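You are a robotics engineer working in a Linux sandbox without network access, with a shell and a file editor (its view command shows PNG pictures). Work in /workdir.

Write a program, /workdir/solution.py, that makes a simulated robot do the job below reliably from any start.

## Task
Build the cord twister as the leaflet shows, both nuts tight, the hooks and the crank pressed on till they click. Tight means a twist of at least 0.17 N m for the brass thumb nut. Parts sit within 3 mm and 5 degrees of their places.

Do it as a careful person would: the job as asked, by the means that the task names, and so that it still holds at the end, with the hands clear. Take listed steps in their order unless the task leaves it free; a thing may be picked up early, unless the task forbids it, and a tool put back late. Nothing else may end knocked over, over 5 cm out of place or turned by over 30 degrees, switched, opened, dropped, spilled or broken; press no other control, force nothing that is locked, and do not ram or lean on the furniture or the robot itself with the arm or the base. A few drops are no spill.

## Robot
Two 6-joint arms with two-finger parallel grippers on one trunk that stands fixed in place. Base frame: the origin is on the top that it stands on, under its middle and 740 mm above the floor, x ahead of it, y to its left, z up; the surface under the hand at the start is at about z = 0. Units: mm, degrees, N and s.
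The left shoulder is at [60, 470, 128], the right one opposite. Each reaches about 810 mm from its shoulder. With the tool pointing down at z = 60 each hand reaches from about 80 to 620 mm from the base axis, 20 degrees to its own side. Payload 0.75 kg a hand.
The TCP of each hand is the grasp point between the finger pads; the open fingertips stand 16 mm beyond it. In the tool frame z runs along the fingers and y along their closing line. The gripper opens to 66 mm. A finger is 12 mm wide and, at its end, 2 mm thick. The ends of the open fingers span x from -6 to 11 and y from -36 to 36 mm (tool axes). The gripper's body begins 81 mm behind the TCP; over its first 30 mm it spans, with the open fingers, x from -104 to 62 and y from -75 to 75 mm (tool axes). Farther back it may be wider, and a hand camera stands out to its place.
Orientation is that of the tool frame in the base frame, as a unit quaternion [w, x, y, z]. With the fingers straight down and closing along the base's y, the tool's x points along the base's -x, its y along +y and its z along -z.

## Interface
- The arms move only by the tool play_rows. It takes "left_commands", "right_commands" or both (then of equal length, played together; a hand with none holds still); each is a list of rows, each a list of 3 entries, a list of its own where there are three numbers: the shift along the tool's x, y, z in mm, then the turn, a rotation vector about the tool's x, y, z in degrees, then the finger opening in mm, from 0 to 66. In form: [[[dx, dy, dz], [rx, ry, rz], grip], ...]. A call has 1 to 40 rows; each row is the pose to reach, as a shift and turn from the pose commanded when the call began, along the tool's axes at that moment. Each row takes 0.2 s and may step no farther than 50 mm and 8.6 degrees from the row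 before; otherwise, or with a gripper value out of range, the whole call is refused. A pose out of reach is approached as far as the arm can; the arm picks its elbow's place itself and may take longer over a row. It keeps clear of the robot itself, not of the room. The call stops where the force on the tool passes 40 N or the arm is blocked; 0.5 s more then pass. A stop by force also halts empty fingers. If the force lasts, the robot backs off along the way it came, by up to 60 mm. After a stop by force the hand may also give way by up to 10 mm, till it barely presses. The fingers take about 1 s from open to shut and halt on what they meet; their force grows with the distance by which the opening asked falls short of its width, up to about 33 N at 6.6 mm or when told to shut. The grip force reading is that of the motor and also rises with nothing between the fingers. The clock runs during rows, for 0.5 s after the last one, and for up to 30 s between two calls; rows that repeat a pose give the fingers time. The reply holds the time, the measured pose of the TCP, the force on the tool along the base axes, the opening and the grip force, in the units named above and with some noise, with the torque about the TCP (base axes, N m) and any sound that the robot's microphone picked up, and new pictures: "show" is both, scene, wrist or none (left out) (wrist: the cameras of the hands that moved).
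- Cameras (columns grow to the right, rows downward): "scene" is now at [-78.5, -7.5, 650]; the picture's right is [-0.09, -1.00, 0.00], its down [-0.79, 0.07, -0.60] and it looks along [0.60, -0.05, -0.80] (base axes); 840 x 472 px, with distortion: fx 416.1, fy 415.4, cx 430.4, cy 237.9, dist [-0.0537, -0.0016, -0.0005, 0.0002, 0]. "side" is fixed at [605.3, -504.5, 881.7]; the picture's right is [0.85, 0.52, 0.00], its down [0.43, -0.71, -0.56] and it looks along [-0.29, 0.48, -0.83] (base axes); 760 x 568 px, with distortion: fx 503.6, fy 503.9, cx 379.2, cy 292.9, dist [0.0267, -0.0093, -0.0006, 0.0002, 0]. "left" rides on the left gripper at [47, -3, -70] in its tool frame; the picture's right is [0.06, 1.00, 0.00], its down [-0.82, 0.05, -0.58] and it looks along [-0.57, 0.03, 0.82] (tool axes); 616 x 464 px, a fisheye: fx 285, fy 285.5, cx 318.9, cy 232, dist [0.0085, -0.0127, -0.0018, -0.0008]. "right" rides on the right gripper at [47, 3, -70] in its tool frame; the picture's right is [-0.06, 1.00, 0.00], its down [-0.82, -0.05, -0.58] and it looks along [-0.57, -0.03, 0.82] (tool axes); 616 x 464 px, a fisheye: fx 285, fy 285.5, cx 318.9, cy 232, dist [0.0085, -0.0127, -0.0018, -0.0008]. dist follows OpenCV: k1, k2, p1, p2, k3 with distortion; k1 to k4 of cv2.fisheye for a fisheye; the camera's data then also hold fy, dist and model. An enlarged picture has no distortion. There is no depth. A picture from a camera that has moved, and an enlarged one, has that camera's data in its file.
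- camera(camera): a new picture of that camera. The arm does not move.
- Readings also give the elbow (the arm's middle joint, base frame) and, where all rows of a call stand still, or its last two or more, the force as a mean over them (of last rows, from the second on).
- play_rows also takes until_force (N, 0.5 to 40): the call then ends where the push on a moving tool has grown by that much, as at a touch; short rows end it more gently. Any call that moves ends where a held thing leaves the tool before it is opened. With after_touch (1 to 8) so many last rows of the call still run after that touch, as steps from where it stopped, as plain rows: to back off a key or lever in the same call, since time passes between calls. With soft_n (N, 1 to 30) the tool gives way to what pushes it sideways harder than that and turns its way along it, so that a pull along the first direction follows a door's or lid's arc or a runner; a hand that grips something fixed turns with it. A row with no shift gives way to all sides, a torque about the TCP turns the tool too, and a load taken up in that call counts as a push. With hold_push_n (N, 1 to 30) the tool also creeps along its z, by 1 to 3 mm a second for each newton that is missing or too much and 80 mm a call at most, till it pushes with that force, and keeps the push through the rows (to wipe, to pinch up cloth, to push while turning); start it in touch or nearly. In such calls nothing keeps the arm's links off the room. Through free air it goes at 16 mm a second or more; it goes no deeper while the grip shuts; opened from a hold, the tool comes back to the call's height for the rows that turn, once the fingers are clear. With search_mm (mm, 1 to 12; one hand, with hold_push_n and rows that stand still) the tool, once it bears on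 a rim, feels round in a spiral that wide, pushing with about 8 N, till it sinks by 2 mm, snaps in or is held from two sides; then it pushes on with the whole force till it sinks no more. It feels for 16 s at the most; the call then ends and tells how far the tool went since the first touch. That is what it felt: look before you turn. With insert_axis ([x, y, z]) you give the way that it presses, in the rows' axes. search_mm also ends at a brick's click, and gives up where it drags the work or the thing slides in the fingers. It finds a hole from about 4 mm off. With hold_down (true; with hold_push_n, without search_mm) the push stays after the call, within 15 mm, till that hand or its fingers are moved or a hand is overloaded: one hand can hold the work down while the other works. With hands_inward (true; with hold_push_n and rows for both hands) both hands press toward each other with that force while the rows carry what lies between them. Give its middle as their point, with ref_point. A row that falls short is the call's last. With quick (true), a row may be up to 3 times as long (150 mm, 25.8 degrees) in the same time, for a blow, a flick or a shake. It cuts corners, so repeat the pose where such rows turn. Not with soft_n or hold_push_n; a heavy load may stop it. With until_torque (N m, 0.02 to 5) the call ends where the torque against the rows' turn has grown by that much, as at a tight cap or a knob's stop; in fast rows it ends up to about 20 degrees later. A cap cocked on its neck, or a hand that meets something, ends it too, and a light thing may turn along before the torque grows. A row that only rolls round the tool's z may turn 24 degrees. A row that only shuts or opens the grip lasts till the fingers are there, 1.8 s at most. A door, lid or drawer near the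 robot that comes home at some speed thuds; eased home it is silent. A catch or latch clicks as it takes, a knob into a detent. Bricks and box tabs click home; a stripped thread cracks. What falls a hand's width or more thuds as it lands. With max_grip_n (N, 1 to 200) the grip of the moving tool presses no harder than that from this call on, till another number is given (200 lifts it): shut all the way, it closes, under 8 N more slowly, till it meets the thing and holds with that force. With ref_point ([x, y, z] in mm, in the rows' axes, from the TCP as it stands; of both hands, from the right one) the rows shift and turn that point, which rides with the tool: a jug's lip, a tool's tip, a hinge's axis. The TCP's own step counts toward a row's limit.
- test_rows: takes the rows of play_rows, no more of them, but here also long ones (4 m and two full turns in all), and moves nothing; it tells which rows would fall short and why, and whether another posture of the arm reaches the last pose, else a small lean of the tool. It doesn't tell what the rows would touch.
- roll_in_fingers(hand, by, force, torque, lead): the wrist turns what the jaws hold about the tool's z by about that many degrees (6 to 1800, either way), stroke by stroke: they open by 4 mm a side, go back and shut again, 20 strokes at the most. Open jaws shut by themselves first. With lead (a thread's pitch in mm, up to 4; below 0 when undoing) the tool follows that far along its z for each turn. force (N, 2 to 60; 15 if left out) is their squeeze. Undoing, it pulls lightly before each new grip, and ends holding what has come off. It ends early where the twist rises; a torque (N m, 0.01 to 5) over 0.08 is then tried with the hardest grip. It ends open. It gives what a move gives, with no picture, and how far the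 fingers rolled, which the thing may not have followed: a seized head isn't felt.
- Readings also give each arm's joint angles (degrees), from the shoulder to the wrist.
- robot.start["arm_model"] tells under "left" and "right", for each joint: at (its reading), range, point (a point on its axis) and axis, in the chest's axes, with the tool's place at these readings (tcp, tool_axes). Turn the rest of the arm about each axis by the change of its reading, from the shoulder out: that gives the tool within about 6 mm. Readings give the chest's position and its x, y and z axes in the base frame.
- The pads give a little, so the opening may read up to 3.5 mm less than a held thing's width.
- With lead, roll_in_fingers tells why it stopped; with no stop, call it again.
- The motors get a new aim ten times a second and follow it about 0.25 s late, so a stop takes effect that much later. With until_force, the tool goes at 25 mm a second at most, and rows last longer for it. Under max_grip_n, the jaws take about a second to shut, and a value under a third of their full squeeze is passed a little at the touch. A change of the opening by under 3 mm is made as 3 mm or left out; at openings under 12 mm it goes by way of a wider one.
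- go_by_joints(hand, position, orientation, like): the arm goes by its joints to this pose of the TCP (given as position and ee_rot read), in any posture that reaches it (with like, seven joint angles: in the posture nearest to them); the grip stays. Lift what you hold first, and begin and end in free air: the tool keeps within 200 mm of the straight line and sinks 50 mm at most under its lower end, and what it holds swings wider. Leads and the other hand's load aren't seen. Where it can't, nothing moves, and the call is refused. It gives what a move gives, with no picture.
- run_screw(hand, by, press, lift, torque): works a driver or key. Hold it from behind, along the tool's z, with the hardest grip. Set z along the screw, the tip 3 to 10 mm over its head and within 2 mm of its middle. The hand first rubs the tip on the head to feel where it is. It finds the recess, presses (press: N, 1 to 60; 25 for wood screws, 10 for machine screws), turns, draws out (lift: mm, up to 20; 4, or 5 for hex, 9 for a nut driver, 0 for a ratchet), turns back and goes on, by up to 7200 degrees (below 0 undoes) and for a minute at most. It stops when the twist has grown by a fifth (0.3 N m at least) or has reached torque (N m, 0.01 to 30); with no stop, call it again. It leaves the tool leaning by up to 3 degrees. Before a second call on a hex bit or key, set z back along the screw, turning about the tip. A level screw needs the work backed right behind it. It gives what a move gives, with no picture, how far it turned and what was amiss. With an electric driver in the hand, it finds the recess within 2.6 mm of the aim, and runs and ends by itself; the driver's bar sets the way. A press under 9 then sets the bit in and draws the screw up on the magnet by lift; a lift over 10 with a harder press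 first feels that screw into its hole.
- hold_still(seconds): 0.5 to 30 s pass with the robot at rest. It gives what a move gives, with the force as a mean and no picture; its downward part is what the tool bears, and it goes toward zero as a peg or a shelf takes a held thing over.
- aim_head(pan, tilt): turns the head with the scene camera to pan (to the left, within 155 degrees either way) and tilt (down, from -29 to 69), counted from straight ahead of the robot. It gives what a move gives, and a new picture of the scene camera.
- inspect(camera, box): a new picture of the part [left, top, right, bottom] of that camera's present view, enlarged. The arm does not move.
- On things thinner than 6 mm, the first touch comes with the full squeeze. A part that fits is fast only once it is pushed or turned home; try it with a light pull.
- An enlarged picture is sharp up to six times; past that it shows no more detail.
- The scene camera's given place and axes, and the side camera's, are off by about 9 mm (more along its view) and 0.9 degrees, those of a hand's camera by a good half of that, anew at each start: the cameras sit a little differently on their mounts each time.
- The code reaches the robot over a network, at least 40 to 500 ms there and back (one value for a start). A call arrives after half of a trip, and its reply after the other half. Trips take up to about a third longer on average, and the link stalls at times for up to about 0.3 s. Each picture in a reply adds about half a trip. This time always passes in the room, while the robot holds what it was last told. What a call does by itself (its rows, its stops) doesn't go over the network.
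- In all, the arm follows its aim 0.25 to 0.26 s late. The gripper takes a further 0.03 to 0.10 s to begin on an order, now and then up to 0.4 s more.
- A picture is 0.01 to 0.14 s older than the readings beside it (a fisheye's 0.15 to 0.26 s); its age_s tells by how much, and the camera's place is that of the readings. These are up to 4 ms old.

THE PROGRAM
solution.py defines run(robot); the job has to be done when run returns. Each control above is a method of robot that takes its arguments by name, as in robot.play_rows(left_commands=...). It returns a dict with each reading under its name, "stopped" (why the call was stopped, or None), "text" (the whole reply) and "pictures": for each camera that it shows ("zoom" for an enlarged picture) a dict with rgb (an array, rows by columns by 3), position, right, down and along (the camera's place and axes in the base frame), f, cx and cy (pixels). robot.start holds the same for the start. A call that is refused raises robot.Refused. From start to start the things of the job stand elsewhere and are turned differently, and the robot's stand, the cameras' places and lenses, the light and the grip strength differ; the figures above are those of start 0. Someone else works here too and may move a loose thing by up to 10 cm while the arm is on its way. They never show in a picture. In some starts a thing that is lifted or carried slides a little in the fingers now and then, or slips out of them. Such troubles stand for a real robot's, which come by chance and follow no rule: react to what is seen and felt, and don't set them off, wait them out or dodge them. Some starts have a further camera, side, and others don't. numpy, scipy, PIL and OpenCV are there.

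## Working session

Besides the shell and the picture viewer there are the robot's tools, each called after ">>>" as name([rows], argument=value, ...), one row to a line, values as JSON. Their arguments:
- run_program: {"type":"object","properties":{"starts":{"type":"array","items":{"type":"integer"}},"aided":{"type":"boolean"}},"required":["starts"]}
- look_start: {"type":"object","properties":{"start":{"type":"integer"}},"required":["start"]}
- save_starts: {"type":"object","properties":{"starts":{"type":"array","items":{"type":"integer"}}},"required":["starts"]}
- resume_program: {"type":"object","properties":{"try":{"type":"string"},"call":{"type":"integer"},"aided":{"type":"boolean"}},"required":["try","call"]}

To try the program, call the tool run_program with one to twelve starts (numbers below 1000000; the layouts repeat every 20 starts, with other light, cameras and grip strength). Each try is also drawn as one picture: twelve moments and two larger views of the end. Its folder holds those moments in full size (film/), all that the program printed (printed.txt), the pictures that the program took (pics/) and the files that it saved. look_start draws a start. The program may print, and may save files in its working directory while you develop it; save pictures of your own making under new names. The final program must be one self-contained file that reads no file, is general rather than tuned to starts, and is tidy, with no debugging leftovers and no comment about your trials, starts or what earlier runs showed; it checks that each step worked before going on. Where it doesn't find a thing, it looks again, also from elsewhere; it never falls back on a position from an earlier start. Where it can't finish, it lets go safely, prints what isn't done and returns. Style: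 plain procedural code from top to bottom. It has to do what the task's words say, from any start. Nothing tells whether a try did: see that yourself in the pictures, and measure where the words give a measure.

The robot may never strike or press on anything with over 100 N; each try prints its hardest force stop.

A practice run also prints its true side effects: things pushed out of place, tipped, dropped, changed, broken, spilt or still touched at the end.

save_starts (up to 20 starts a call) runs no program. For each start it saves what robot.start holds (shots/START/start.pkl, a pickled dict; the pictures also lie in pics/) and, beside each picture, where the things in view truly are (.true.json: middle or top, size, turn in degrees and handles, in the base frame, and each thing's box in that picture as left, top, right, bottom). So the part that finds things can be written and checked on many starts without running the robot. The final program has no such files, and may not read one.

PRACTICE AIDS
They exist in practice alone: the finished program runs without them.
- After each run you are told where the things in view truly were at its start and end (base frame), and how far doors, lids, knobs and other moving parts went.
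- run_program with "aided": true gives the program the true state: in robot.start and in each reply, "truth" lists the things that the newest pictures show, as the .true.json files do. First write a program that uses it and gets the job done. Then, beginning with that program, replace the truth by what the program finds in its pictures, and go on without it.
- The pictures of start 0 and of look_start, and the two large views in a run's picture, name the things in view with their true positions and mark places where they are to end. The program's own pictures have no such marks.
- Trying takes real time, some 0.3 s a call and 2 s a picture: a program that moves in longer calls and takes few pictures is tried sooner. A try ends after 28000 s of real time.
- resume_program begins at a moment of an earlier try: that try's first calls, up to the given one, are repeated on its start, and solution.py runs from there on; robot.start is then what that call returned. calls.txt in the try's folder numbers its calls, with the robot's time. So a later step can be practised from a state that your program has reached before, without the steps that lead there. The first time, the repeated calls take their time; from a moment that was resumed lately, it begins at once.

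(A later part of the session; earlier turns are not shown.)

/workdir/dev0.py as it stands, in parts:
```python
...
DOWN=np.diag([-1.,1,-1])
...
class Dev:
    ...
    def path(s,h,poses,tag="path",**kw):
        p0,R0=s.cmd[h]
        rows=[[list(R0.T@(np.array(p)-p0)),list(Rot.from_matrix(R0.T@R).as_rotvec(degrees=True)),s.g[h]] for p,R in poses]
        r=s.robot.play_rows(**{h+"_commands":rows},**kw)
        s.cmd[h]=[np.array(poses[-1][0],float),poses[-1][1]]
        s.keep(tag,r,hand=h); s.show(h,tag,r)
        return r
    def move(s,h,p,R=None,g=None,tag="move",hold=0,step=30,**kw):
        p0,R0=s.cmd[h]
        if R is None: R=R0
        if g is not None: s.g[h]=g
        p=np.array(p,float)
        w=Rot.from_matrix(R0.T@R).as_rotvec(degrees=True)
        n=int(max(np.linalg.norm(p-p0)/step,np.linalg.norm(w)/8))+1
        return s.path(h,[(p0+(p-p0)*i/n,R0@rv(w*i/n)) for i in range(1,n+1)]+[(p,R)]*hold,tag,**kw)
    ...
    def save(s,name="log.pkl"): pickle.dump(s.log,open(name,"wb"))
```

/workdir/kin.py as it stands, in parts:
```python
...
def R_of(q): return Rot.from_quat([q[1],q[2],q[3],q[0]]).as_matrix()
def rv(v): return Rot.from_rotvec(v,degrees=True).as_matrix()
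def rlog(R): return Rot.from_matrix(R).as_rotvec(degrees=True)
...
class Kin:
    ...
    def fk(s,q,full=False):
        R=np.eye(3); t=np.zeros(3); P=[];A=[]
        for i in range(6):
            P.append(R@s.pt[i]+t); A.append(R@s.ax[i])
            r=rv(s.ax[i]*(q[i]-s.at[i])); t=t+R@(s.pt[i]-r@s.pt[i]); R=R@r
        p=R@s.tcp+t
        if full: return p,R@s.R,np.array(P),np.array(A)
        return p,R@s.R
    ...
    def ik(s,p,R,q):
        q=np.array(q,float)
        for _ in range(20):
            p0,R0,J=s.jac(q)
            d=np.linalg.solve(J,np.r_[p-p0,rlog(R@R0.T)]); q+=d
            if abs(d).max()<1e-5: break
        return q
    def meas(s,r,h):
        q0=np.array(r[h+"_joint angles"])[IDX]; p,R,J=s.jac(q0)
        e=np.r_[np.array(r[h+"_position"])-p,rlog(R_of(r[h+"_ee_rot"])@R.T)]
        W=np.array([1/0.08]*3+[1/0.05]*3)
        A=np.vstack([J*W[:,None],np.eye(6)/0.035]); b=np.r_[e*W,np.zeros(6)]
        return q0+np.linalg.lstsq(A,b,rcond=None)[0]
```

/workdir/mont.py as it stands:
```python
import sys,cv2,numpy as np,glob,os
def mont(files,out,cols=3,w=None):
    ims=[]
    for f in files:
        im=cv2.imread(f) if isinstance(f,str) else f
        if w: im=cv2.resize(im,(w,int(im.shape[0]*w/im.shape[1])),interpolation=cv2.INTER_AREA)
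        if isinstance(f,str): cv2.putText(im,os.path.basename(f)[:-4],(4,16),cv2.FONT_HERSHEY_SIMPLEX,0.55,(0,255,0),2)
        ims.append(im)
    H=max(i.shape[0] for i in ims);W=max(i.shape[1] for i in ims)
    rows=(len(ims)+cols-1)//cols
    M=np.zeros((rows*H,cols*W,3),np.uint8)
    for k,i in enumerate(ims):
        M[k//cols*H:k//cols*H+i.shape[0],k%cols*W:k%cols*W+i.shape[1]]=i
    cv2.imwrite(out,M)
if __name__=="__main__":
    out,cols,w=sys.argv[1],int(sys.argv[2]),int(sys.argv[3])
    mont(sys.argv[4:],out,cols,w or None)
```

>>> run_program(starts=[0,1])

```text
start 0: the program ran to its end; ended at 261 s after 289 calls; force stops 0; side effects: none; picture: runs/006_start0/film.png
truly, at the start (base frame, mm): cord twister bed middle [339.0, -14.0, 26.0], turned -25.0 degrees; plain white gear middle [384.0, 183.0, 12.0], turned -176.0 degrees; plain white gear middle [309.0, 225.0, 12.0], turned 8.0 degrees; orange hook gear middle [427.0, 367.0, 23.0], turned -110.0 degrees; orange hook gear middle [442.0, 144.0, 20.0], turned -16.0 degrees; orange hook gear middle [413.0, 285.0, 23.0], turned -134.0 degrees; large black gear middle [304.0, 360.0, 23.0], turned 26.0 degrees; cover plate middle [333.0, -371.0, 17.0], turned -5.0 degrees; brass thumb nut middle [410.0, -314.0, 13.0], turned 80.0 degrees; brass thumb nut middle [330.0, -268.0, 13.0], turned -156.0 degrees; red hook middle [306.0, -214.0, 14.0], turned -167.0 degrees; red hook middle [415.0, -196.0, 14.0], turned 34.0 degrees; red hook middle [381.0, -264.0, 14.0], turned 108.0 degrees; black crank middle [229.0, -248.0, 14.0], turned 91.0 degrees; parts board middle [339.0, -302.0, 10.0], turned -95.0 degrees; leaflet middle [617.0, -117.0, 133.0], turned -87.0 degrees
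truly, at the end (base frame, mm): cord twister bed middle [339.0, -14.0, 26.0], turned -25.0 degrees; plain white gear middle [384.0, 183.0, 12.0], turned -176.0 degrees; plain white gear middle [309.0, 225.0, 12.0], turned 8.0 degrees; orange hook gear middle [427.0, 367.0, 23.0], turned -110.0 degrees; orange hook gear middle [442.0, 144.0, 20.0], turned -16.0 degrees; orange hook gear middle [413.0, 285.0, 23.0], turned -134.0 degrees; large black gear middle [304.0, 360.0, 23.0], turned 26.0 degrees; cover plate middle [333.0, -371.0, 17.0], turned -5.0 degrees; brass thumb nut middle [410.0, -314.0, 13.0], turned 80.0 degrees; brass thumb nut middle [330.0, -268.0, 13.0], turned -156.0 degrees; red hook middle [306.0, -214.0, 14.0], turned -167.0 degrees; red hook middle [415.0, -196.0, 14.0], turned 34.0 degrees; red hook middle [381.0, -264.0, 14.0], turned 108.0 degrees; black crank middle [229.0, -248.0, 14.0], turned 91.0 degrees; parts board middle [361.0, 279.0, 7.0], turned -91.0 degrees; parts board middle [339.0, -302.0, 10.0], turned -95.0 degrees

start 1: the program ran to its end; ended at 275 s after 289 calls; force stops 0; side effects: none; picture: runs/006_start1/film.png
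truly, at the start (base frame, mm): cord twister bed middle [376.0, 97.0, 26.0], turned -90.0 degrees; plain white gear middle [338.0, 393.0, 12.0], turned -58.0 degrees; plain white gear middle [413.0, 354.0, 12.0], turned -169.0 degrees; orange hook gear middle [476.0, 486.0, 23.0], turned 94.0 degrees; orange hook gear middle [412.0, 473.0, 23.0], turned 140.0 degrees; orange hook gear middle [345.0, 474.0, 23.0], turned 41.0 degrees; large black gear middle [303.0, 313.0, 23.0], turned 165.0 degrees; cover plate middle [365.0, -285.0, 17.0], turned 0.0 degrees; brass thumb nut middle [377.0, -207.0, 13.0], turned -23.0 degrees; brass thumb nut middle [331.0, -128.0, 13.0], turned -98.0 degrees; red hook middle [432.0, -89.0, 8.0], turned -50.0 degrees; red hook middle [371.0, -141.0, 14.0], turned 88.0 degrees; red hook middle [366.0, -83.0, 8.0], turned 92.0 degrees; black crank middle [287.0, -85.0, 11.0], turned -29.0 degrees; parts board middle [365.0, -215.0, 10.0], turned -90.0 degrees; parts board middle [365.0, 375.0, 7.0], turned -90.0 degrees
truly, at the end (base frame, mm): cord twister bed middle [376.0, 97.0, 26.0], turned -90.0 degrees; plain white gear middle [338.0, 393.0, 12.0], turned -58.0 degrees; plain white gear middle [413.0, 354.0, 12.0], turned -169.0 degrees; orange hook gear middle [476.0, 486.0, 23.0], turned 94.0 degrees; orange hook gear middle [412.0, 473.0, 23.0], turned 140.0 degrees; orange hook gear middle [345.0, 474.0, 23.0], turned 41.0 degrees; large black gear middle [303.0, 313.0, 23.0], turned 165.0 degrees; cover plate middle [365.0, -285.0, 17.0], turned 0.0 degrees; brass thumb nut middle [377.0, -207.0, 13.0], turned -23.0 degrees; brass thumb nut middle [331.0, -128.0, 13.0], turned -98.0 degrees; red hook middle [432.0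, -89.0, 8.0], turned -50.0 degrees; red hook middle [371.0, -141.0, 14.0], turned 88.0 degrees; red hook middle [366.0, -83.0, 8.0], turned 92.0 degrees; black crank middle [287.0, -85.0, 11.0], turned -29.0 degrees; parts board middle [365.0, -215.0, 10.0], turned -90.0 degrees; parts board middle [365.0, 375.0, 7.0], turned -90.0 degrees
```

```bash
cd /workdir; python3 -c "import matplotlib; print(matplotlib.__version__)"; ls runs
cat > plot.py <<'EOF'
import cv2,numpy as np
COL=[(200,0,0),(0,0,220),(0,150,0),(200,0,200),(0,140,200),(120,120,0),(0,0,0),(128,128,128)]
def plot(series,title="",w=600,h=260,dots=True,line=True):
    im=np.full((h,w,3),255,np.uint8)
    S=[(np.arange(len(s)),np.asarray(s,float)) if not isinstance(s,tuple) else (np.asarray(s[0],float),np.asarray(s[1],float)) for s in series]
    X=np.concatenate([s[0] for s in S]);Y=np.concatenate([s[1] for s in S])
    x0,x1,y0,y1=X.min(),X.max()+1e-9,np.nanmin(Y),np.nanmax(Y)+1e-9
    f=lambda x,y:(int(45+(x-x0)/(x1-x0)*(w-55)),int(h-18-(y-y0)/(y1-y0)*(h-40)))
    for y in np.linspace(y0,y1,5):
        cv2.line(im,f(x0,y),f(x1,y),(225,225,225)); cv2.putText(im,"%.2f"%y,(0,f(x0,y)[1]+4),0,0.38,(0,0,0))
    for x in np.linspace(x0,x1,5): cv2.putText(im,"%.3g"%x,(f(x,y0)[0]-12,h-3),0,0.38,(0,0,0))
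    for k,(x,y) in enumerate(S):
        P=[f(a,b) for a,b in zip(x,y) if np.isfinite(b)]
        if line: cv2.polylines(im,[np.array(P)],False,COL[k%8],1,cv2.LINE_AA)
        if dots:
            for p in P: cv2.circle(im,p,2,COL[k%8],-1)
    cv2.putText(im,title,(50,13),0,0.45,(0,0,0))
    return im
EOF
cat > tmp/an.py <<'EOF'
import pickle,glob,sys; sys.path.insert(0,'.')
from kin import *; from plot import plot; from mont import mont
ims=[]
for D in sorted(glob.glob('runs/*'))[-2:]:
    L=pickle.load(open(D+'/log.pkl','rb')); K=Kin(L[0]['r'],'right')
    for j in range(6):
        E=[e for e in L if e['tag']=='j%d'%j]
        qm=np.array([K.meas(e['r'],'right') for e in E]); qc=np.array([K.ik(*e['cmd']['right'],q) for e,q in zip(E,qm)])
        ims.append(plot([qc[:,j]-qc[-1,j],qm[:,j]-qc[-1,j]]+[qm[:,k]-qc[-1,k] for k in range(6) if k!=j],D+' j%d'%j))
mont(ims,'tmp/a.png',3)
EOF
python3 tmp/an.py
```

```text
002_start0
003_start0
004_start0
005_start0
006_start0
006_start1Traceback (most recent call last):
  File "<string>", line 1, in <module>
    import matplotlib; print(matplotlib.__version__)
    ^^^^^^^^^^^^^^^^^
ModuleNotFoundError: No module named 'matplotlib'
```

View /workdir/tmp/a.png

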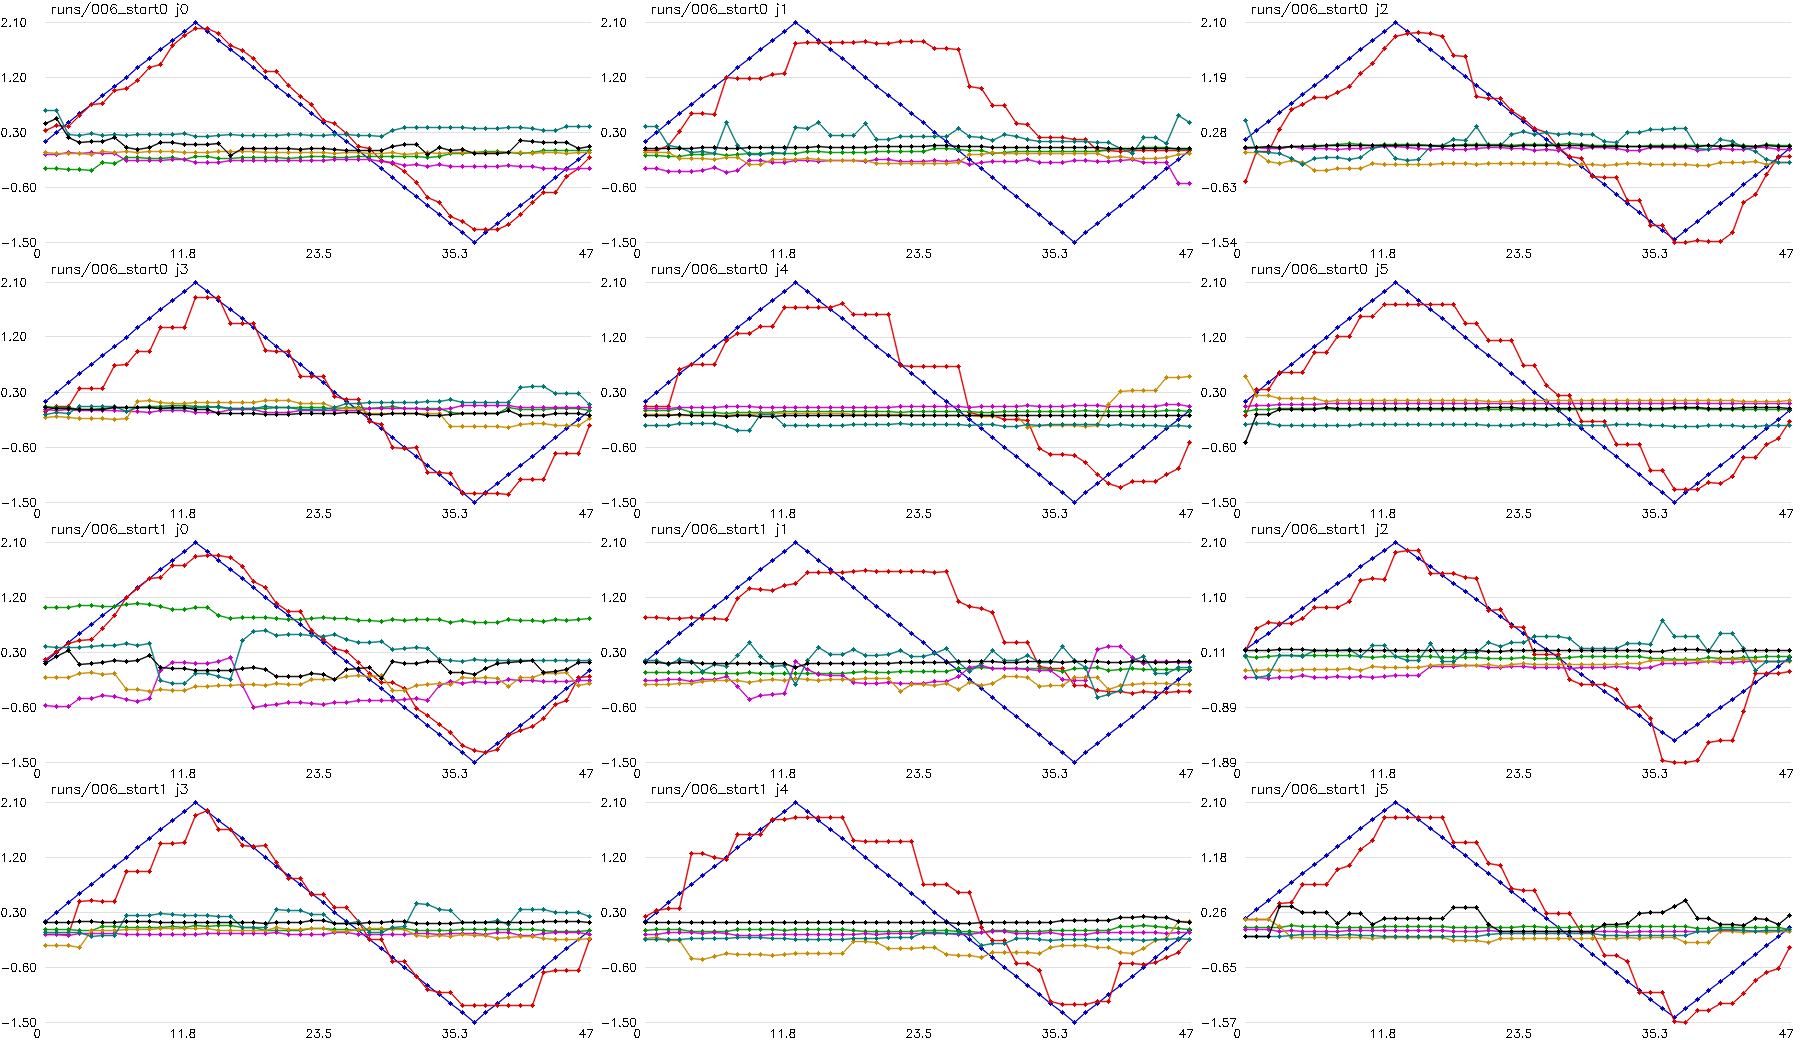

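```bash
cd /workdir; cat > solution.py <<'EOF'
import sys; sys.path.insert(0,"/workdir")
from dev0 import *
from kin import *
def run(robot):
    d=Dev(robot); h="right"; K=Kin(robot.start,h)
    d.show=lambda *a:None
    rng=np.random.default_rng(0)
    P=np.array([300.,-20,130])
    r=d.move(h,P,DOWN)
    q0=K.ik(P,DOWN,K.meas(r,h))
    def dith(q,amp,n,per,end=0.0):
        out=[]
        for i in range(n):
            a=amp*(1-(1-end)*i/n)*(-1)**i
            out+= [K.fk(q+a)]*per
        return out+[K.fk(q)]*2
    A=np.array([0.5,1.0,-0.8,0.6,0.8,0.6])
    modes={
      "plain":lambda q:[K.fk(q)]*3,
      "d12x1":lambda q:dith(q,A*1.5,12,1),
      "d30x1":lambda q:dith(q,A*1.5,30,1),
      "d12x2":lambda q:dith(q,A*1.2,12,2),
      "d18x2":lambda q:dith(q,A*1.2,18,2),
      "small":lambda q:dith(q,A*0.5,20,1),
      "appr3":lambda q:[K.fk(q+np.array([1,-1,-1,1,1,1.])*v) for v in (2.5,2.5,2.5,0,0,0)],
      "apprs":lambda q:[K.fk(q+np.array([1,-1,-1,1,1,1.])*v) for v in (2.5,2.5,2.5,2,1.5,1,.5,0,0,0)],
    }
    for name,f in modes.items():
        E=[];Q=[]
        for k in range(12):
            p=P+rng.uniform(-4,4,3); q=K.ik(p,DOWN,q0)
            r=d.path(h,f(q),tag=name)
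            E.append(np.array(r[h+"_position"])-p); Q.append(K.meas(r,h)-q)
        print(name,"mean",np.mean(E,0),"sd",np.std(E,0),"q mean",np.mean(Q,0),"sd",np.std(Q,0))
    d.save()
EOF
```

```text
(no output)
```

>>> run_program(starts=[1])

```text
start 1: the program crashed; ended at 381 s after 74 calls; force stops 0; side effects: none; picture: runs/007_start1/film.png
truly, at the start (base frame, mm): cord twister bed middle [376.0, 97.0, 26.0], turned -90.0 degrees; plain white gear middle [338.0, 393.0, 12.0], turned -58.0 degrees; plain white gear middle [413.0, 354.0, 12.0], turned -169.0 degrees; orange hook gear middle [476.0, 486.0, 23.0], turned 94.0 degrees; orange hook gear middle [412.0, 473.0, 23.0], turned 140.0 degrees; orange hook gear middle [345.0, 474.0, 23.0], turned 41.0 degrees; large black gear middle [303.0, 313.0, 23.0], turned 165.0 degrees; cover plate middle [365.0, -285.0, 17.0], turned 0.0 degrees; brass thumb nut middle [377.0, -207.0, 13.0], turned -23.0 degrees; brass thumb nut middle [331.0, -128.0, 13.0], turned -98.0 degrees; red hook middle [432.0, -89.0, 8.0], turned -50.0 degrees; red hook middle [371.0, -141.0, 14.0], turned 88.0 degrees; red hook middle [366.0, -83.0, 8.0], turned 92.0 degrees; black crank middle [287.0, -85.0, 11.0], turned -29.0 degrees; parts board middle [365.0, -215.0, 10.0], turned -90.0 degrees; parts board middle [365.0, 375.0, 7.0], turned -90.0 degrees
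truly, at the end (base frame, mm): cord twister bed middle [376.0, 97.0, 26.0], turned -90.0 degrees; plain white gear middle [338.0, 393.0, 12.0], turned -58.0 degrees; plain white gear middle [413.0, 354.0, 12.0], turned -169.0 degrees; orange hook gear middle [476.0, 486.0, 23.0], turned 94.0 degrees; orange hook gear middle [412.0, 473.0, 23.0], turned 140.0 degrees; orange hook gear middle [345.0, 474.0, 23.0], turned 41.0 degrees; large black gear middle [303.0, 313.0, 23.0], turned 165.0 degrees; cover plate middle [365.0, -285.0, 17.0], turned 0.0 degrees; brass thumb nut middle [377.0, -207.0, 13.0], turned -23.0 degrees; brass thumb nut middle [331.0, -128.0, 13.0], turned -98.0 degrees; red hook middle [432.0, -89.0, 8.0], turned -50.0 degrees; red hook middle [371.0, -141.0, 14.0], turned 88.0 degrees; red hook middle [366.0, -83.0, 8.0], turned 92.0 degrees; black crank middle [287.0, -85.0, 11.0], turned -29.0 degrees; parts board middle [365.0, -215.0, 10.0], turned -90.0 degrees; parts board middle [365.0, 375.0, 7.0], turned -90.0 degrees
plain mean [-0.76 -0.28 -5.72] sd [1.14 1.14 2.67] q mean [ 0.11  0.68 -0.06 -0.13  0.22  0.04] sd [0.14 0.42 0.39 0.01 0.24 0.16]
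d12x1 mean [ 0.35 -0.28 -3.12] sd [0.7  0.52 2.38] q mean [ 0.02  0.45 -0.17 -0.18  0.19  0.07] sd [0.08 0.2  0.27 0.05 0.22 0.08]
d30x1 mean [ 0.37 -1.01 -3.34] sd [0.37 0.44 1.76] q mean [-0.02  0.3   0.12 -0.18  0.06  0.05] sd [0.05 0.19 0.18 0.06 0.1  0.14]
d12x2 mean [ 0.19 -1.57 -2.89] sd [0.78 0.66 2.  ] q mean [-0.01  0.17  0.27 -0.23  0.05  0.  ] sd [0.08 0.17 0.32 0.07 0.22 0.14]
d18x2 mean [ 0.19 -1.51 -3.22] sd [0.75 0.56 1.81] q mean [-0.02  0.2   0.28 -0.21  0.02  0.06] sd [0.09 0.2  0.23 0.06 0.18 0.11]
small mean [ 0.18 -1.41 -3.85] sd [0.47 0.43 3.3 ] q mean [-0.02  0.31  0.21 -0.19  0.08  0.12] sd [0.05 0.42 0.17 0.06 0.09 0.11]
Traceback (most recent call last):
  File "solution.py", line 32, in run
    r=d.path(h,f(q),tag=name)
  File "/workdir/dev0.py", line 23, in path
    r=s.robot.play_rows(**{h+"_commands":rows},**kw)
Refused: row 1 steps farther than a row can; nothing moved
```

```bash
cd /workdir; cat > solution.py <<'EOF'
import sys; sys.path.insert(0,"/workdir")
from dev0 import *
from kin import *
def run(robot):
    d=Dev(robot)
    d.show=lambda *a:None
    rng=np.random.default_rng(0)
    bed=[t for t in robot.start["truth"] if t["name"]=="cord twister bed"][0]
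    B=np.array(bed["centre"]); 
    park={"left":[300,380,250],"right":[300,-380,250]}
    for h in park: d.move(h,park[h],DOWN)
    t0=time.time()
    for h,s in (("right",-1),("left",1)):
        d.move(h,[B[0],B[1],200],DOWN)
        poses=[([0,0,200],0,0,0),([0,0,140],0,0,0),([0,0,100],0,0,0),([-40,0,100],0,0,0),([40,0,100],0,0,0),([0,40,100],0,0,0),([0,-40,100],0,0,0),([0,0,100],0,0,0),
               ([0,0,120],45,0,0),([0,0,120],90,0,0),([0,0,120],-45,0,0),([0,0,120],-90,0,0),([0,0,120],0,0,0),
               ([0,0,130],0,25,0),([0,0,130],0,-25,0),([0,0,130],0,0,25),([0,0,130],0,0,-25),([0,0,130],0,0,45*s),([0,0,130],0,0,-45*s),
               ([0,s*100,160],0,0,0),([0,s*200,200],90*-s,0,0),([0,s*300,200],90*-s,0,0),([-100,s*200,120],60*-s,0,0),([80,s*200,120],100*-s,0,0),([0,-s*100,160],0,0,0),([-120,0,160],0,0,0)]
        for p,yaw,pitch,roll in poses:
            R=rv([roll,0,0])@rv([0,pitch,0])@rv([0,0,yaw])@DOWN
            d.move(h,np.array([B[0],B[1],0])+p,R,hold=2,tag="view",show="wrist")
        d.move(h,[B[0]-100,s*120,200],DOWN)
        d.move(h,park[h],DOWN)
    print(time.time()-t0)
    d.save()
EOF
```

```text
(no output)
```

>>> run_program(starts=[0,8], aided=true)

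```text
start 0: the program ran to its end; ended at 145 s after 60 calls; force stops 0; side effects: none; picture: runs/008_start0/film.png
truly, at the start (base frame, mm): cord twister bed middle [339.0, -14.0, 26.0], turned -25.0 degrees; plain white gear middle [384.0, 183.0, 12.0], turned -176.0 degrees; plain white gear middle [309.0, 225.0, 12.0], turned 8.0 degrees; orange hook gear middle [427.0, 367.0, 23.0], turned -110.0 degrees; orange hook gear middle [442.0, 144.0, 20.0], turned -16.0 degrees; orange hook gear middle [413.0, 285.0, 23.0], turned -134.0 degrees; large black gear middle [304.0, 360.0, 23.0], turned 26.0 degrees; cover plate middle [333.0, -371.0, 17.0], turned -5.0 degrees; brass thumb nut middle [410.0, -314.0, 13.0], turned 80.0 degrees; brass thumb nut middle [330.0, -268.0, 13.0], turned -156.0 degrees; red hook middle [306.0, -214.0, 14.0], turned -167.0 degrees; red hook middle [415.0, -196.0, 14.0], turned 34.0 degrees; red hook middle [381.0, -264.0, 14.0], turned 108.0 degrees; black crank middle [229.0, -248.0, 14.0], turned 91.0 degrees; parts board middle [339.0, -302.0, 10.0], turned -95.0 degrees; leaflet middle [617.0, -117.0, 133.0], turned -87.0 degrees
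truly, at the end (base frame, mm): cord twister bed middle [340.0, -11.0, 26.0], turned -23.0 degrees; plain white gear middle [403.0, 181.0, 12.0], turned -170.0 degrees; plain white gear middle [374.0, 254.0, 12.0], turned 14.0 degrees; orange hook gear middle [427.0, 369.0, 23.0], turned -105.0 degrees; orange hook gear middle [453.0, 135.0, 17.0], turned -43.0 degrees; orange hook gear middle [421.0, 286.0, 23.0], turned -129.0 degrees; large black gear middle [306.0, 350.0, 23.0], turned 32.0 degrees; cover plate middle [332.0, -284.0, 17.0], turned -17.0 degrees; brass thumb nut middle [420.0, -243.0, 13.0], turned 67.0 degrees; brass thumb nut middle [392.0, -180.0, 13.0], turned -158.0 degrees; red hook middle [333.0, -124.0, 14.0], turned -178.0 degrees; red hook middle [450.0, -129.0, 14.0], turned 68.0 degrees; red hook middle [430.0, -138.0, 15.0], turned 69.0 degrees; black crank middle [258.0, -140.0, 14.0], turned 79.0 degrees; parts board middle [371.0, 274.0, 7.0], turned -86.0 degrees; yellow t-shirt middle [362.0, 591.0, 32.0], its own corners (two of the hem, then the upper outer ends) [[441.0, 596.0, 1.0], [369.0, 587.0, 1.0], [312.0, 689.0, 1.0], [417.0, 514.0, 1.0]], the middle of its top edge [278.0, 614.0, 5.0], 20% lying open
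175.7980673313141

start 8: the program ran to its end; ended at 145 s after 60 calls; force stops 0; side effects: none; picture: runs/008_start8/film.png
truly, at the start (base frame, mm): cord twister bed middle [264.0, -11.0, 26.0], turned -17.0 degrees; plain white gear middle [418.0, 402.0, 10.0], turned 0.0 degrees; plain white gear middle [382.0, 172.0, 12.0], turned 17.0 degrees; orange hook gear middle [400.0, 350.0, 23.0], turned -90.0 degrees; orange hook gear middle [271.0, 284.0, 23.0], turned 19.0 degrees; orange hook gear middle [378.0, 282.0, 23.0], turned -30.0 degrees; large black gear middle [283.0, 349.0, 23.0], turned 18.0 degrees; cover plate middle [315.0, -385.0, 17.0], turned 0.0 degrees; brass thumb nut middle [430.0, -248.0, 13.0], turned -23.0 degrees; brass thumb nut middle [274.0, -201.0, 13.0], turned 30.0 degrees; red hook middle [300.0, -314.0, 14.0], turned -166.0 degrees; red hook middle [332.0, -194.0, 14.0], turned -31.0 degrees; red hook middle [312.0, -276.0, 14.0], turned 74.0 degrees; black crank middle [54.0, -189.0, 8.0], turned -162.0 degrees; parts board middle [315.0, 275.0, 7.0], turned -90.0 degrees; parts board middle [315.0, -315.0, 10.0], turned -90.0 degrees
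truly, at the end (base frame, mm): cord twister bed middle [264.0, -11.0, 26.0], turned -17.0 degrees; plain white gear middle [418.0, 402.0, 10.0], turned 0.0 degrees; plain white gear middle [382.0, 172.0, 12.0], turned 17.0 degrees; orange hook gear middle [400.0, 350.0, 23.0], turned -90.0 degrees; orange hook gear middle [271.0, 284.0, 23.0], turned 19.0 degrees; orange hook gear middle [378.0, 282.0, 23.0], turned -30.0 degrees; large black gear middle [283.0, 349.0, 23.0], turned 18.0 degrees; cover plate middle [315.0, -385.0, 17.0], turned 0.0 degrees; brass thumb nut middle [430.0, -248.0, 13.0], turned -23.0 degrees; brass thumb nut middle [274.0, -201.0, 13.0], turned 30.0 degrees; red hook middle [265.0, -288.0, 14.0], turned -149.0 degrees; red hook middle [332.0, -194.0, 14.0], turned -31.0 degrees; red hook middle [312.0, -276.0, 14.0], turned 74.0 degrees; black crank middle [54.0, -189.0, 8.0], turned -162.0 degrees; parts board middle [315.0, -315.0, 10.0], turned -90.0 degrees; parts board middle [315.0, 275.0, 7.0], turned -90.0 degrees
159.6053647994995
```

```bash
cd /workdir; D=$(ls -d runs/*start0 | tail -1); python3 mont.py tmp/a.png 7 280 $(ls $D/pics/*right.png | tail -n +2)
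```

```text
(no output)
```

View /workdir/tmp/a.png

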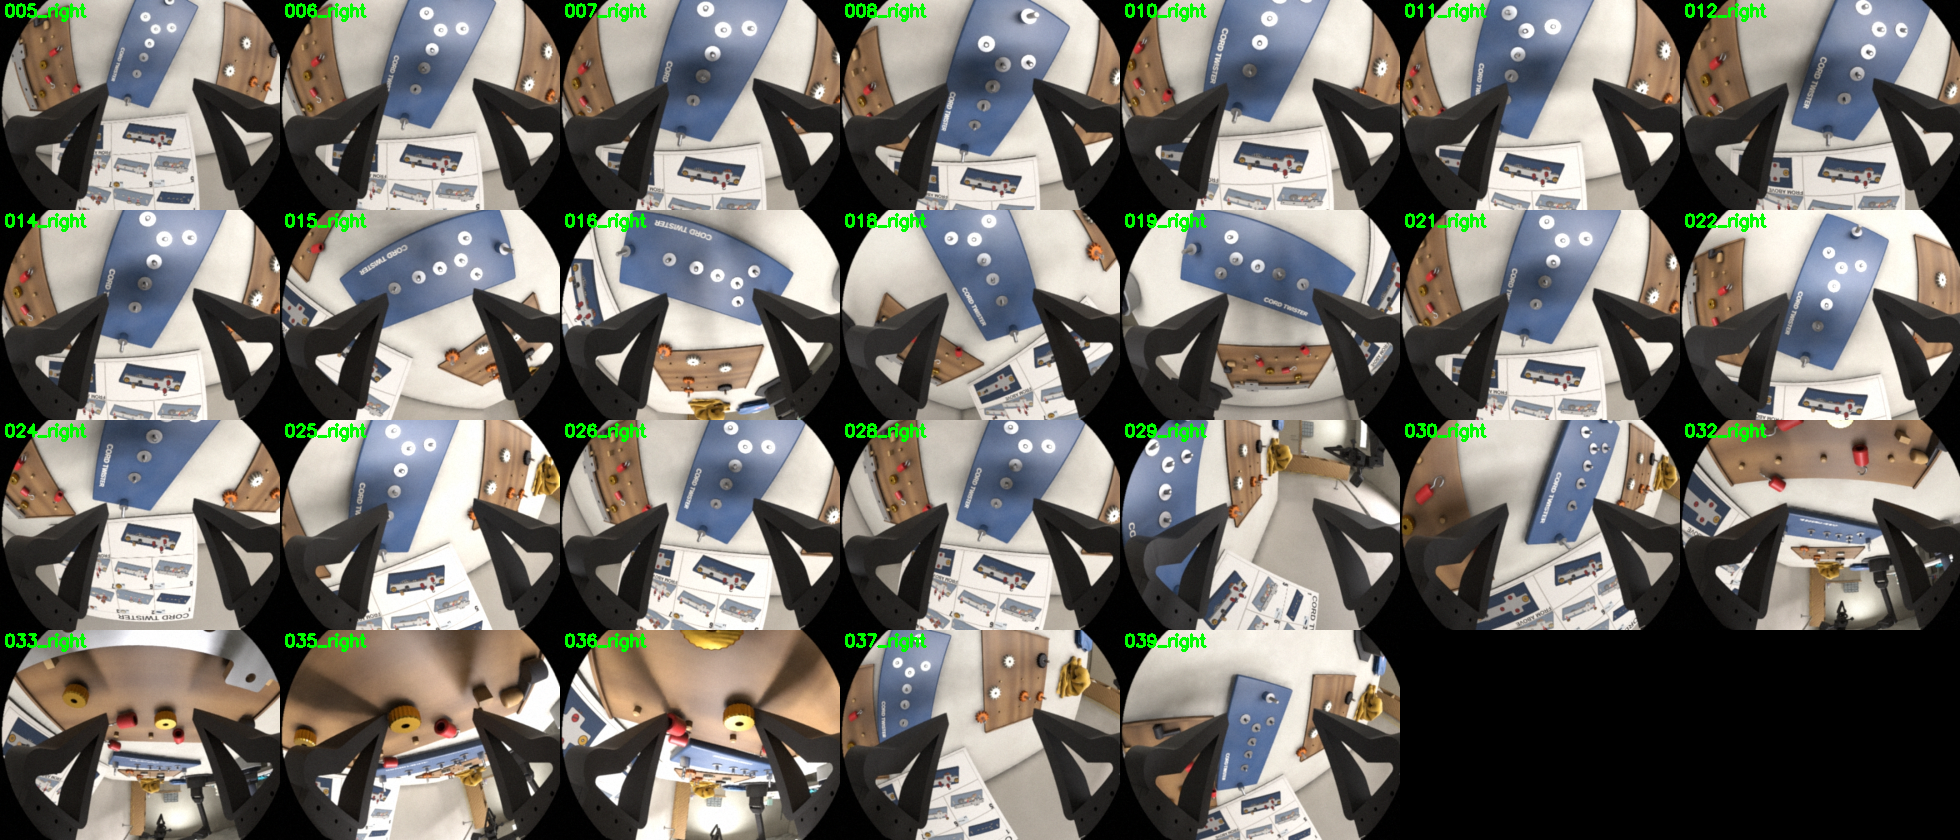

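```bash
cd /workdir; python3 -c "
import pickle,numpy as np
from kin import *
np.set_printoptions(precision=1,suppress=True,linewidth=200)
L=pickle.load(open('runs/008_start0/log.pkl','rb'))
for i,e in enumerate(L[1:32]):
    r=e['r'];h=e['hand']
    p,R=e['cmd'][h]
    print(i,h,p,np.array(r[h+'_position'])-p,rlog(R_of(r[h+'_ee_rot'])@R.T),r[h+'_joint angles'],r['stopped'])
print(L[20]['r']['text'][:300]); print(L[21]['r']['text'][:400])
"
```

```text
0 left [300. 380. 250.] [ 0.8 -1.1  0.4] [-0.3  0.3  0.1] [20.4, -19.0, 0.0, 105.4, 0.4, 93.8, 20.4] None
1 right [ 300. -380.  250.] [0.4 0.3 0.4] [ 0.3 -0.  -0.2] [20.4, -19.3, 0.0, 105.6, 0.3, 93.6, 20.5] None
2 right [339. -14. 200.] [-0.2 -0.4 -0.4] [ 0.3 -0.1  0.2] [58.5, 42.9, 0.0, 29.1, 0.1, 107.7, 58.3] None
3 right [339. -14. 200.] [ 0.1  0.  -0.1] [ 0.3 -0.1  0.2] [58.5, 43.2, 0.0, 28.6, 0.1, 107.9, 58.3] None
4 right [339. -14. 140.] [ 1.2  1.8 -9.4] [-0.7  0.5  0.1] [58.5, 40.5, 0.0, 47.0, 0.1, 93.4, 58.3] None
5 right [339. -14. 100.] [ 1.4  2.  -5.5] [-0.5  0.3  0.1] [58.5, 40.4, 0.0, 54.1, 0.1, 86.1, 58.3] None
6 right [299. -14. 100.] [ 1.4  4.3 -9.9] [-0.8  0.3  0.2] [62.4, 36.4, 0.0, 62.1, 0.0, 82.4, 62.2] None
7 right [379. -14. 100.] [1.6 1.7 1.8] [ 0.2 -0.2 -0.5] [55.0, 46.2, 0.0, 42.0, 0.0, 91.4, 55.3] None
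8 right [339.  26. 100.] [2.1 2.5 1.3] [ 0.2 -0.2  0.3] [60.6, 52.2, 0.0, 30.9, 0.0, 96.7, 60.3] None
9 right [339. -54. 100.] [ 3.4  0.9 -7.5] [-0.7  0.5 -0.3] [55.9, 32.6, 0.0, 68.2, 0.0, 80.0, 56.2] None
10 right [339. -14. 100.] [ 1.9 -1.   1.4] [ 0.3 -0.2  0.1] [58.3, 38.8, 0.0, 55.7, 0.0, 85.3, 58.2] None
11 right [339. -14. 120.] [ 0.9 -1.1 -6. ] [-0.4  0.2 -0.3] [58.4, 39.3, 0.0, 52.3, -0.1, 88.9, 13.8] None
12 right [339. -14. 120.] [ 0.1  0.1 -3.2] [-0.3  0.2 -0.3] [58.5, 39.3, 0.0, 51.8, 0.0, 89.3, -31.2] None
13 right [339. -14. 120.] [0.7 0.2 0.2] [-0.4  0.   0.4] [58.5, 39.3, 0.0, 51.2, -0.1, 89.8, 103.0] None
14 right [339. -14. 120.] [ 0.2  0.3 -3.5] [-0.3  0.2  0.2] [58.5, 39.3, 0.0, 51.9, 0.0, 89.1, 148.3] None
15 right [339. -14. 120.] [ 0.   0.  -4.9] [-0.3  0.2 -0.5] [58.5, 39.3, 0.0, 52.2, 0.0, 89.0, 58.9] None
16 right [339. -14. 130.] [ 0.4 -0.8  1.3] [ 0.2 -3.7 -0. ] [52.2, 58.4, 0.0, 15.6, 19.2, 118.0, 59.4] None
17 right [339. -14. 130.] [ -0.6  -0.1 -10.1] [-1.2 -2.5 -0. ] [68.0, 30.1, 0.0, 71.6, -27.5, 70.5, 75.2] None
18 right [339. -14. 130.] [-0.2 -0.8 -9.5] [-1.2 -2.7 -0. ] [54.2, 23.0, 0.0, 82.0, 14.3, 54.8, 47.3] None
19 right [339. -14. 130.] [-0.6 -1.8 -0.1] [ 9.5 -3.5  0.3] [62.3, 57.5, 0.0, 16.5, -11.5, 117.8, 58.4] None
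20 right [339. -14. 130.] [-0.6 -1.8 -0.1] [29.5 -3.5  0.9] [62.3, 57.5, 0.0, 16.5, -11.5, 117.8, 58.4] None
21 right [339. -14. 130.] [-2.  -0.3  3.3] [29.7 -3.6  0.9] [43.9, 20.1, 0.0, 112.6, 111.4, 47.2, -48.7] None
22 right [ 339. -114.  160.] [ -2.1  -7.  -63.5] [28.7 -2.2  0.5] [43.1, 9.2, 0.0, 109.3, 28.6, 43.3, 24.7] None
23 right [ 339. -214.  200.] [   0.6   -9.8 -111.9] [29.8 -2.7  0.8] [28.6, -0.1, 0.0, 123.9, 36.0, 44.8, -85.8] None
24 right [ 339. -314.  200.] [   4.5    5.  -153. ] [30.3 -3.8  1. ] [12.5, 0.6, 0.0, 133.4, 43.5, 44.2, -110.1] None
25 right [ 239. -214.  120.] [ 19.   28.8 -89.9] [31.3 -6.1  1.1] [45.3, 0.1, 0.0, 139.5, 53.6, 21.7, -63.3] None
26 right [ 419. -214.  120.] [ -1.4  31.3 -91.6] [29.9 -3.1  0.4] [28.4, 20.4, 0.0, 108.1, 39.4, 40.6, -100.1] None
27 right [339.  86. 160.] [ -7.2 -31.6  46.3] [29.3 -3.1  0.8] [58.4, 30.0, 0.0, 55.9, 13.4, 67.8, 55.3] None
28 right [219. -14. 160.] [ -2.8 -17.8 -18.6] [28.6 -2.9  0.7] [66.8, 6.1, 0.0, 104.1, 12.5, 42.9, 58.8] None
29 right [ 239. -120.  200.] [  0.  -20.3 -69.6] [29.3 -3.2  0.7] [54.0, -8.2, 0.0, 123.7, 22.2, 40.6, 39.3] None
30 right [ 300. -380.  250.] [   1.    -8.3 -197.8] [30.2 -3.2  0.5] [-4.6, -8.2, 0.0, 142.4, 39.5, 52.6, -31.6] None
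time_s: 45.4
left_position: [300.2, 379.0, 250.0]
left_ee_rot: [-0.003, 0.0, 1.0, -0.003]
left_ft_force: [5.3, -2.5, 4.2]
left_ft_torque: [0.14, 0.15, 0.0]
left_grip_width: 66.0
left_grasp_force: 0.0
left_joint angles: [20.4, -19.1, 0.0, 105.6, 0.5, 93.8, 20.4]
left_elbow: [21.2, 484.9, 431.0]
right
time_s: 46.4
left_position: [300.2, 379.0, 250.0]
left_ee_rot: [-0.003, 0.0, 1.0, -0.003]
left_ft_force: [5.7, -3.1, 4.3]
left_ft_torque: [0.13, 0.17, -0.01]
left_grip_width: 66.0
left_grasp_force: 0.0
left_joint angles: [20.4, -19.1, 0.0, 105.6, 0.5, 93.8, 20.4]
left_elbow: [21.2, 484.9, 431.0]
right_position: [338.4, -15.8, 129.9]
right_ee_rot: [0.031, 0.004, 0.99, -0.135]
right_ft_force: [-4.2,
```

```bash
cd /workdir
python3 -c "
import pickle,numpy as np
L=pickle.load(open('runs/008_start0/log.pkl','rb'))
for i in (17,20,21): print([l for l in L[i]['r']['text'].split('\n') if not l.startswith(('left_','right_','chest'))], [k for k in L[i]['r'] if not k.startswith(('left_','right_','chest'))])
"; python3 mont.py tmp/a.png 2 0 runs/008_start0/pics/016_right.png runs/008_start0/pics/022_right.png; python3 -c "
import cv2
im=cv2.imread('/workdir/tmp/a.png'); cv2.imwrite('/workdir/tmp/a.png',cv2.resize(im,None,fx=1.5,fy=1.5,interpolation=cv2.INTER_CUBIC))"
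```

```text
['time_s: 38.4', 'right hand out of reach, approached as far as the arm can: row 4 (row 4: the arm is stretched; short by 2.0 mm and 3.0 degrees)', "right joints allow a turn about the tool's z of: [110.0, -230.0]", 'head pan, tilt: [-5.2, 52.9]'] ['stopped', 'text', 'time_s', 'right hand out of reach, approached as far as the arm can', "right joints allow a turn about the tool's z of", 'head pan, tilt', 'truth', 'pictures']
['time_s: 45.4', 'right hand out of reach, approached as far as the arm can: row 7 (row 7: the arm is stretched; short by 1.0 mm and 9.0 degrees)', "right joints allow a turn about the tool's z of: [110.0, -230.0]", 'head pan, tilt: [-5.2, 52.9]'] ['stopped', 'text', 'time_s', 'right hand out of reach, approached as far as the arm can', "right joints allow a turn about the tool's z of", 'head pan, tilt', 'truth', 'pictures']
['time_s: 46.4', 'right hand out of reach, approached as far as the arm can: row 1 (row 1: the arm is stretched; short by 0.0 mm and 7.0 degrees)', "right joints allow a turn about the tool's z of: [110.0, -230.0]", 'head pan, tilt: [-5.2, 52.9]'] ['stopped', 'text', 'time_s', 'right hand out of reach, approached as far as the arm can', "right joints allow a turn about the tool's z of", 'head pan, tilt', 'truth', 'pictures']
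```

View /workdir/tmp/a.png

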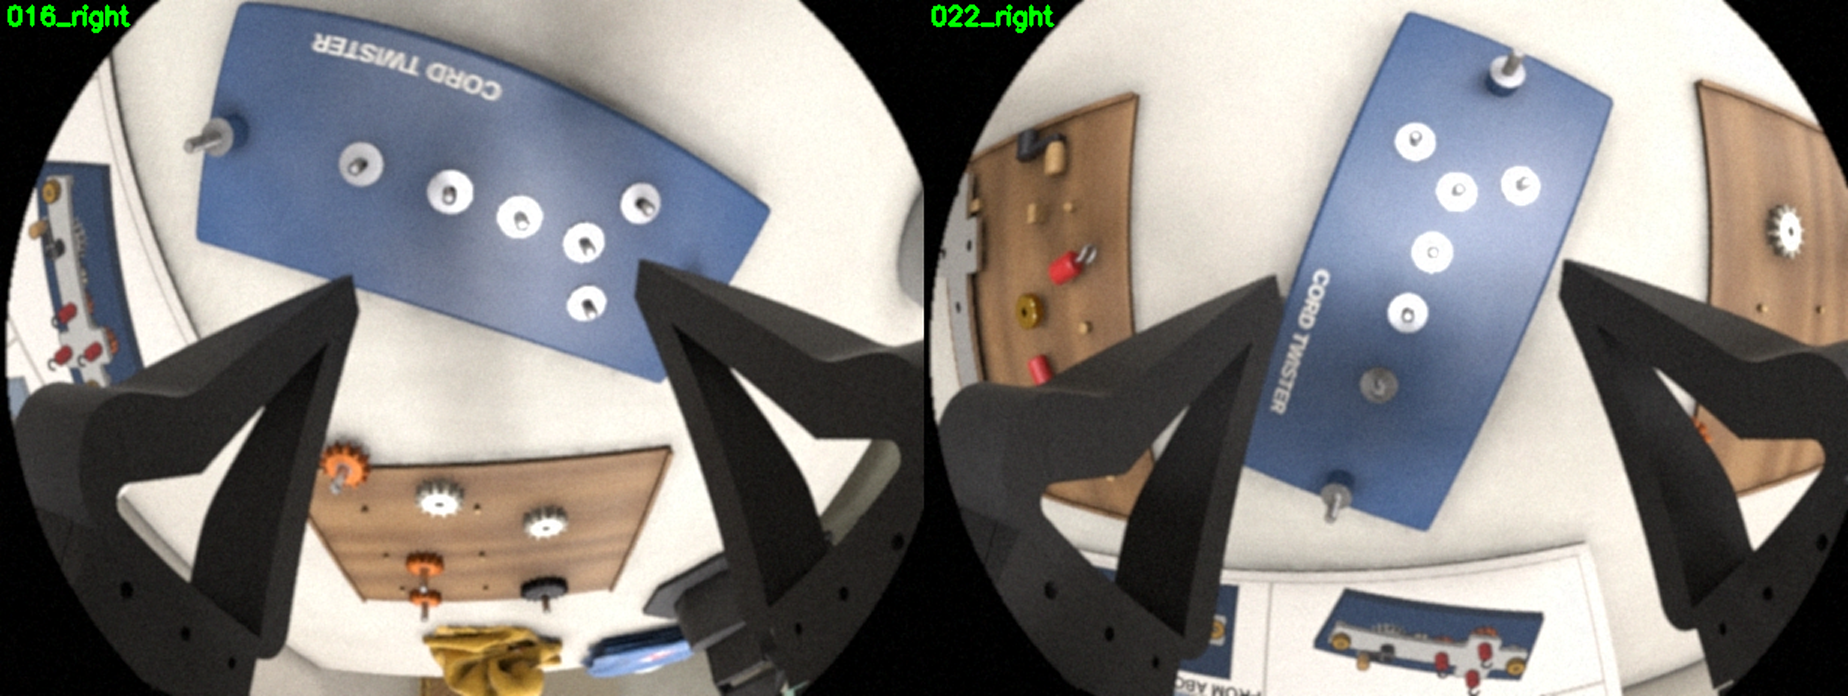

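```bash
cd /workdir; cat > tmp/an.py <<'EOF'
import json,numpy as np
np.set_printoptions(precision=1,suppress=True)
def back(c,u,v,z):
    d=np.array(c['along'])+np.array(c['right'])*(u-c['cx'])/c['f']+np.array(c['down'])*(v-c['cy'])/c['f']
    p=np.array(c['position']); return p+d*(z-p[2])/d[2]
c=json.load(open('runs/002_start0/pics/007_zoom.json'))
C=np.array([back(c,u,v,16) for u,v in [(418,19),(600,66),(446,449),(231,379)]])
ctr=C.mean(0); ex=(C[0]+C[1]-C[2]-C[3]); ex/=np.linalg.norm(ex); ey=np.cross([0,0,1],ex)
print(ctr,np.degrees(np.arctan2(ex[1],ex[0])))
f=lambda p:np.array([(p-ctr)@ex,(p-ctr)@ey])
print([f(p) for p in C])
for u,v in [(464,133),(440,185),(419,229),(398,274),(340,284),(434,313)]: print(f(back(c,u,v,17)))
for z in (30,32,34): print(z,f(back(c,499,49,z)),f(back(c,350,360,z)))
print(f(back(c,499,18,52)),f(back(c,347,341,52)))
c=json.load(open('runs/002_start0/pics/008_zoom.json'))
H=np.array([back(c,u-840,v,20) for u,v in [(1323,48),(1349,128),(1382,228),(1354,301),(1457,300),(1431,379)]])
O=np.array([back(c,u-840,v,20) for u,v in [(1288,34),(1349,33),(1415,266),(1469,266),(1490,333),(1455,334),(1474,401),(1397,402),(1381,335),(1338,335),(1322,268),(1357,268)]])
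ex=H[0]-H[5]; ex/=np.linalg.norm(ex); ey=np.cross([0,0,1],ex); ctr=(H[0]+H[5])/2
print([f(p) for p in H]); print([f(p) for p in O])
c=json.load(open('runs/002_start0/pics/000_scene.json'))
print('pole',back(c,420,423,30),back(c,381,460,30),back(c,459,460,30),'base',back(c,655,375,10),back(c,680,322,10),'leaflet',back(c,358,190,0),back(c,555,170,0))
EOF
python3 tmp/an.py
```

```text
[364.1 -15.5  16. ] -24.6652002159297
[array([135.1,  60.3]), array([135.8, -60.3]), array([-135.2,  -59.9]), array([-135.8,   59.9])]
[57.6  0.8]
[17.1  0.8]
[-15.5   1.1]
[-47.2   1.2]
[-63.8  28.8]
[-63.7 -26.3]
30 [116.5  -0.7] [-111.4    1.6]
32 [114.8  -1.3] [-112.3    1. ]
34 [113.1  -1.8] [-113.3    0.4]
[121.4   1.2] [-112.4    0.8]
[array([117.4,   0. ]), array([52.5,  0.1]), array([-20.7,  -0.2]), array([-69.3,  27.9]), array([-68.6, -28. ]), array([-117.4,    0. ])]
[array([129.3,  19.1]), array([130.2, -19.4]), array([-46.4, -11.5]), array([-46.4, -41.2]), array([-89.4, -39.4]), array([-90.1, -20.6]), array([-130.2,  -18.4]), array([-130.9,   21.3]), array([-90.7,  18.9]), array([-90.8,  41.8]), array([-47.8,  40.1]), array([-47.8,  20.8])]
pole [66.7 -6.  30. ] [25.3 49.1 30. ] [ 15.9 -54.2  30. ] base [ 107.9 -372.5   10. ] [ 190.2 -451.    10. ] leaflet [553.3  91.2   0. ] [ 575.3 -346.2    0. ]
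```

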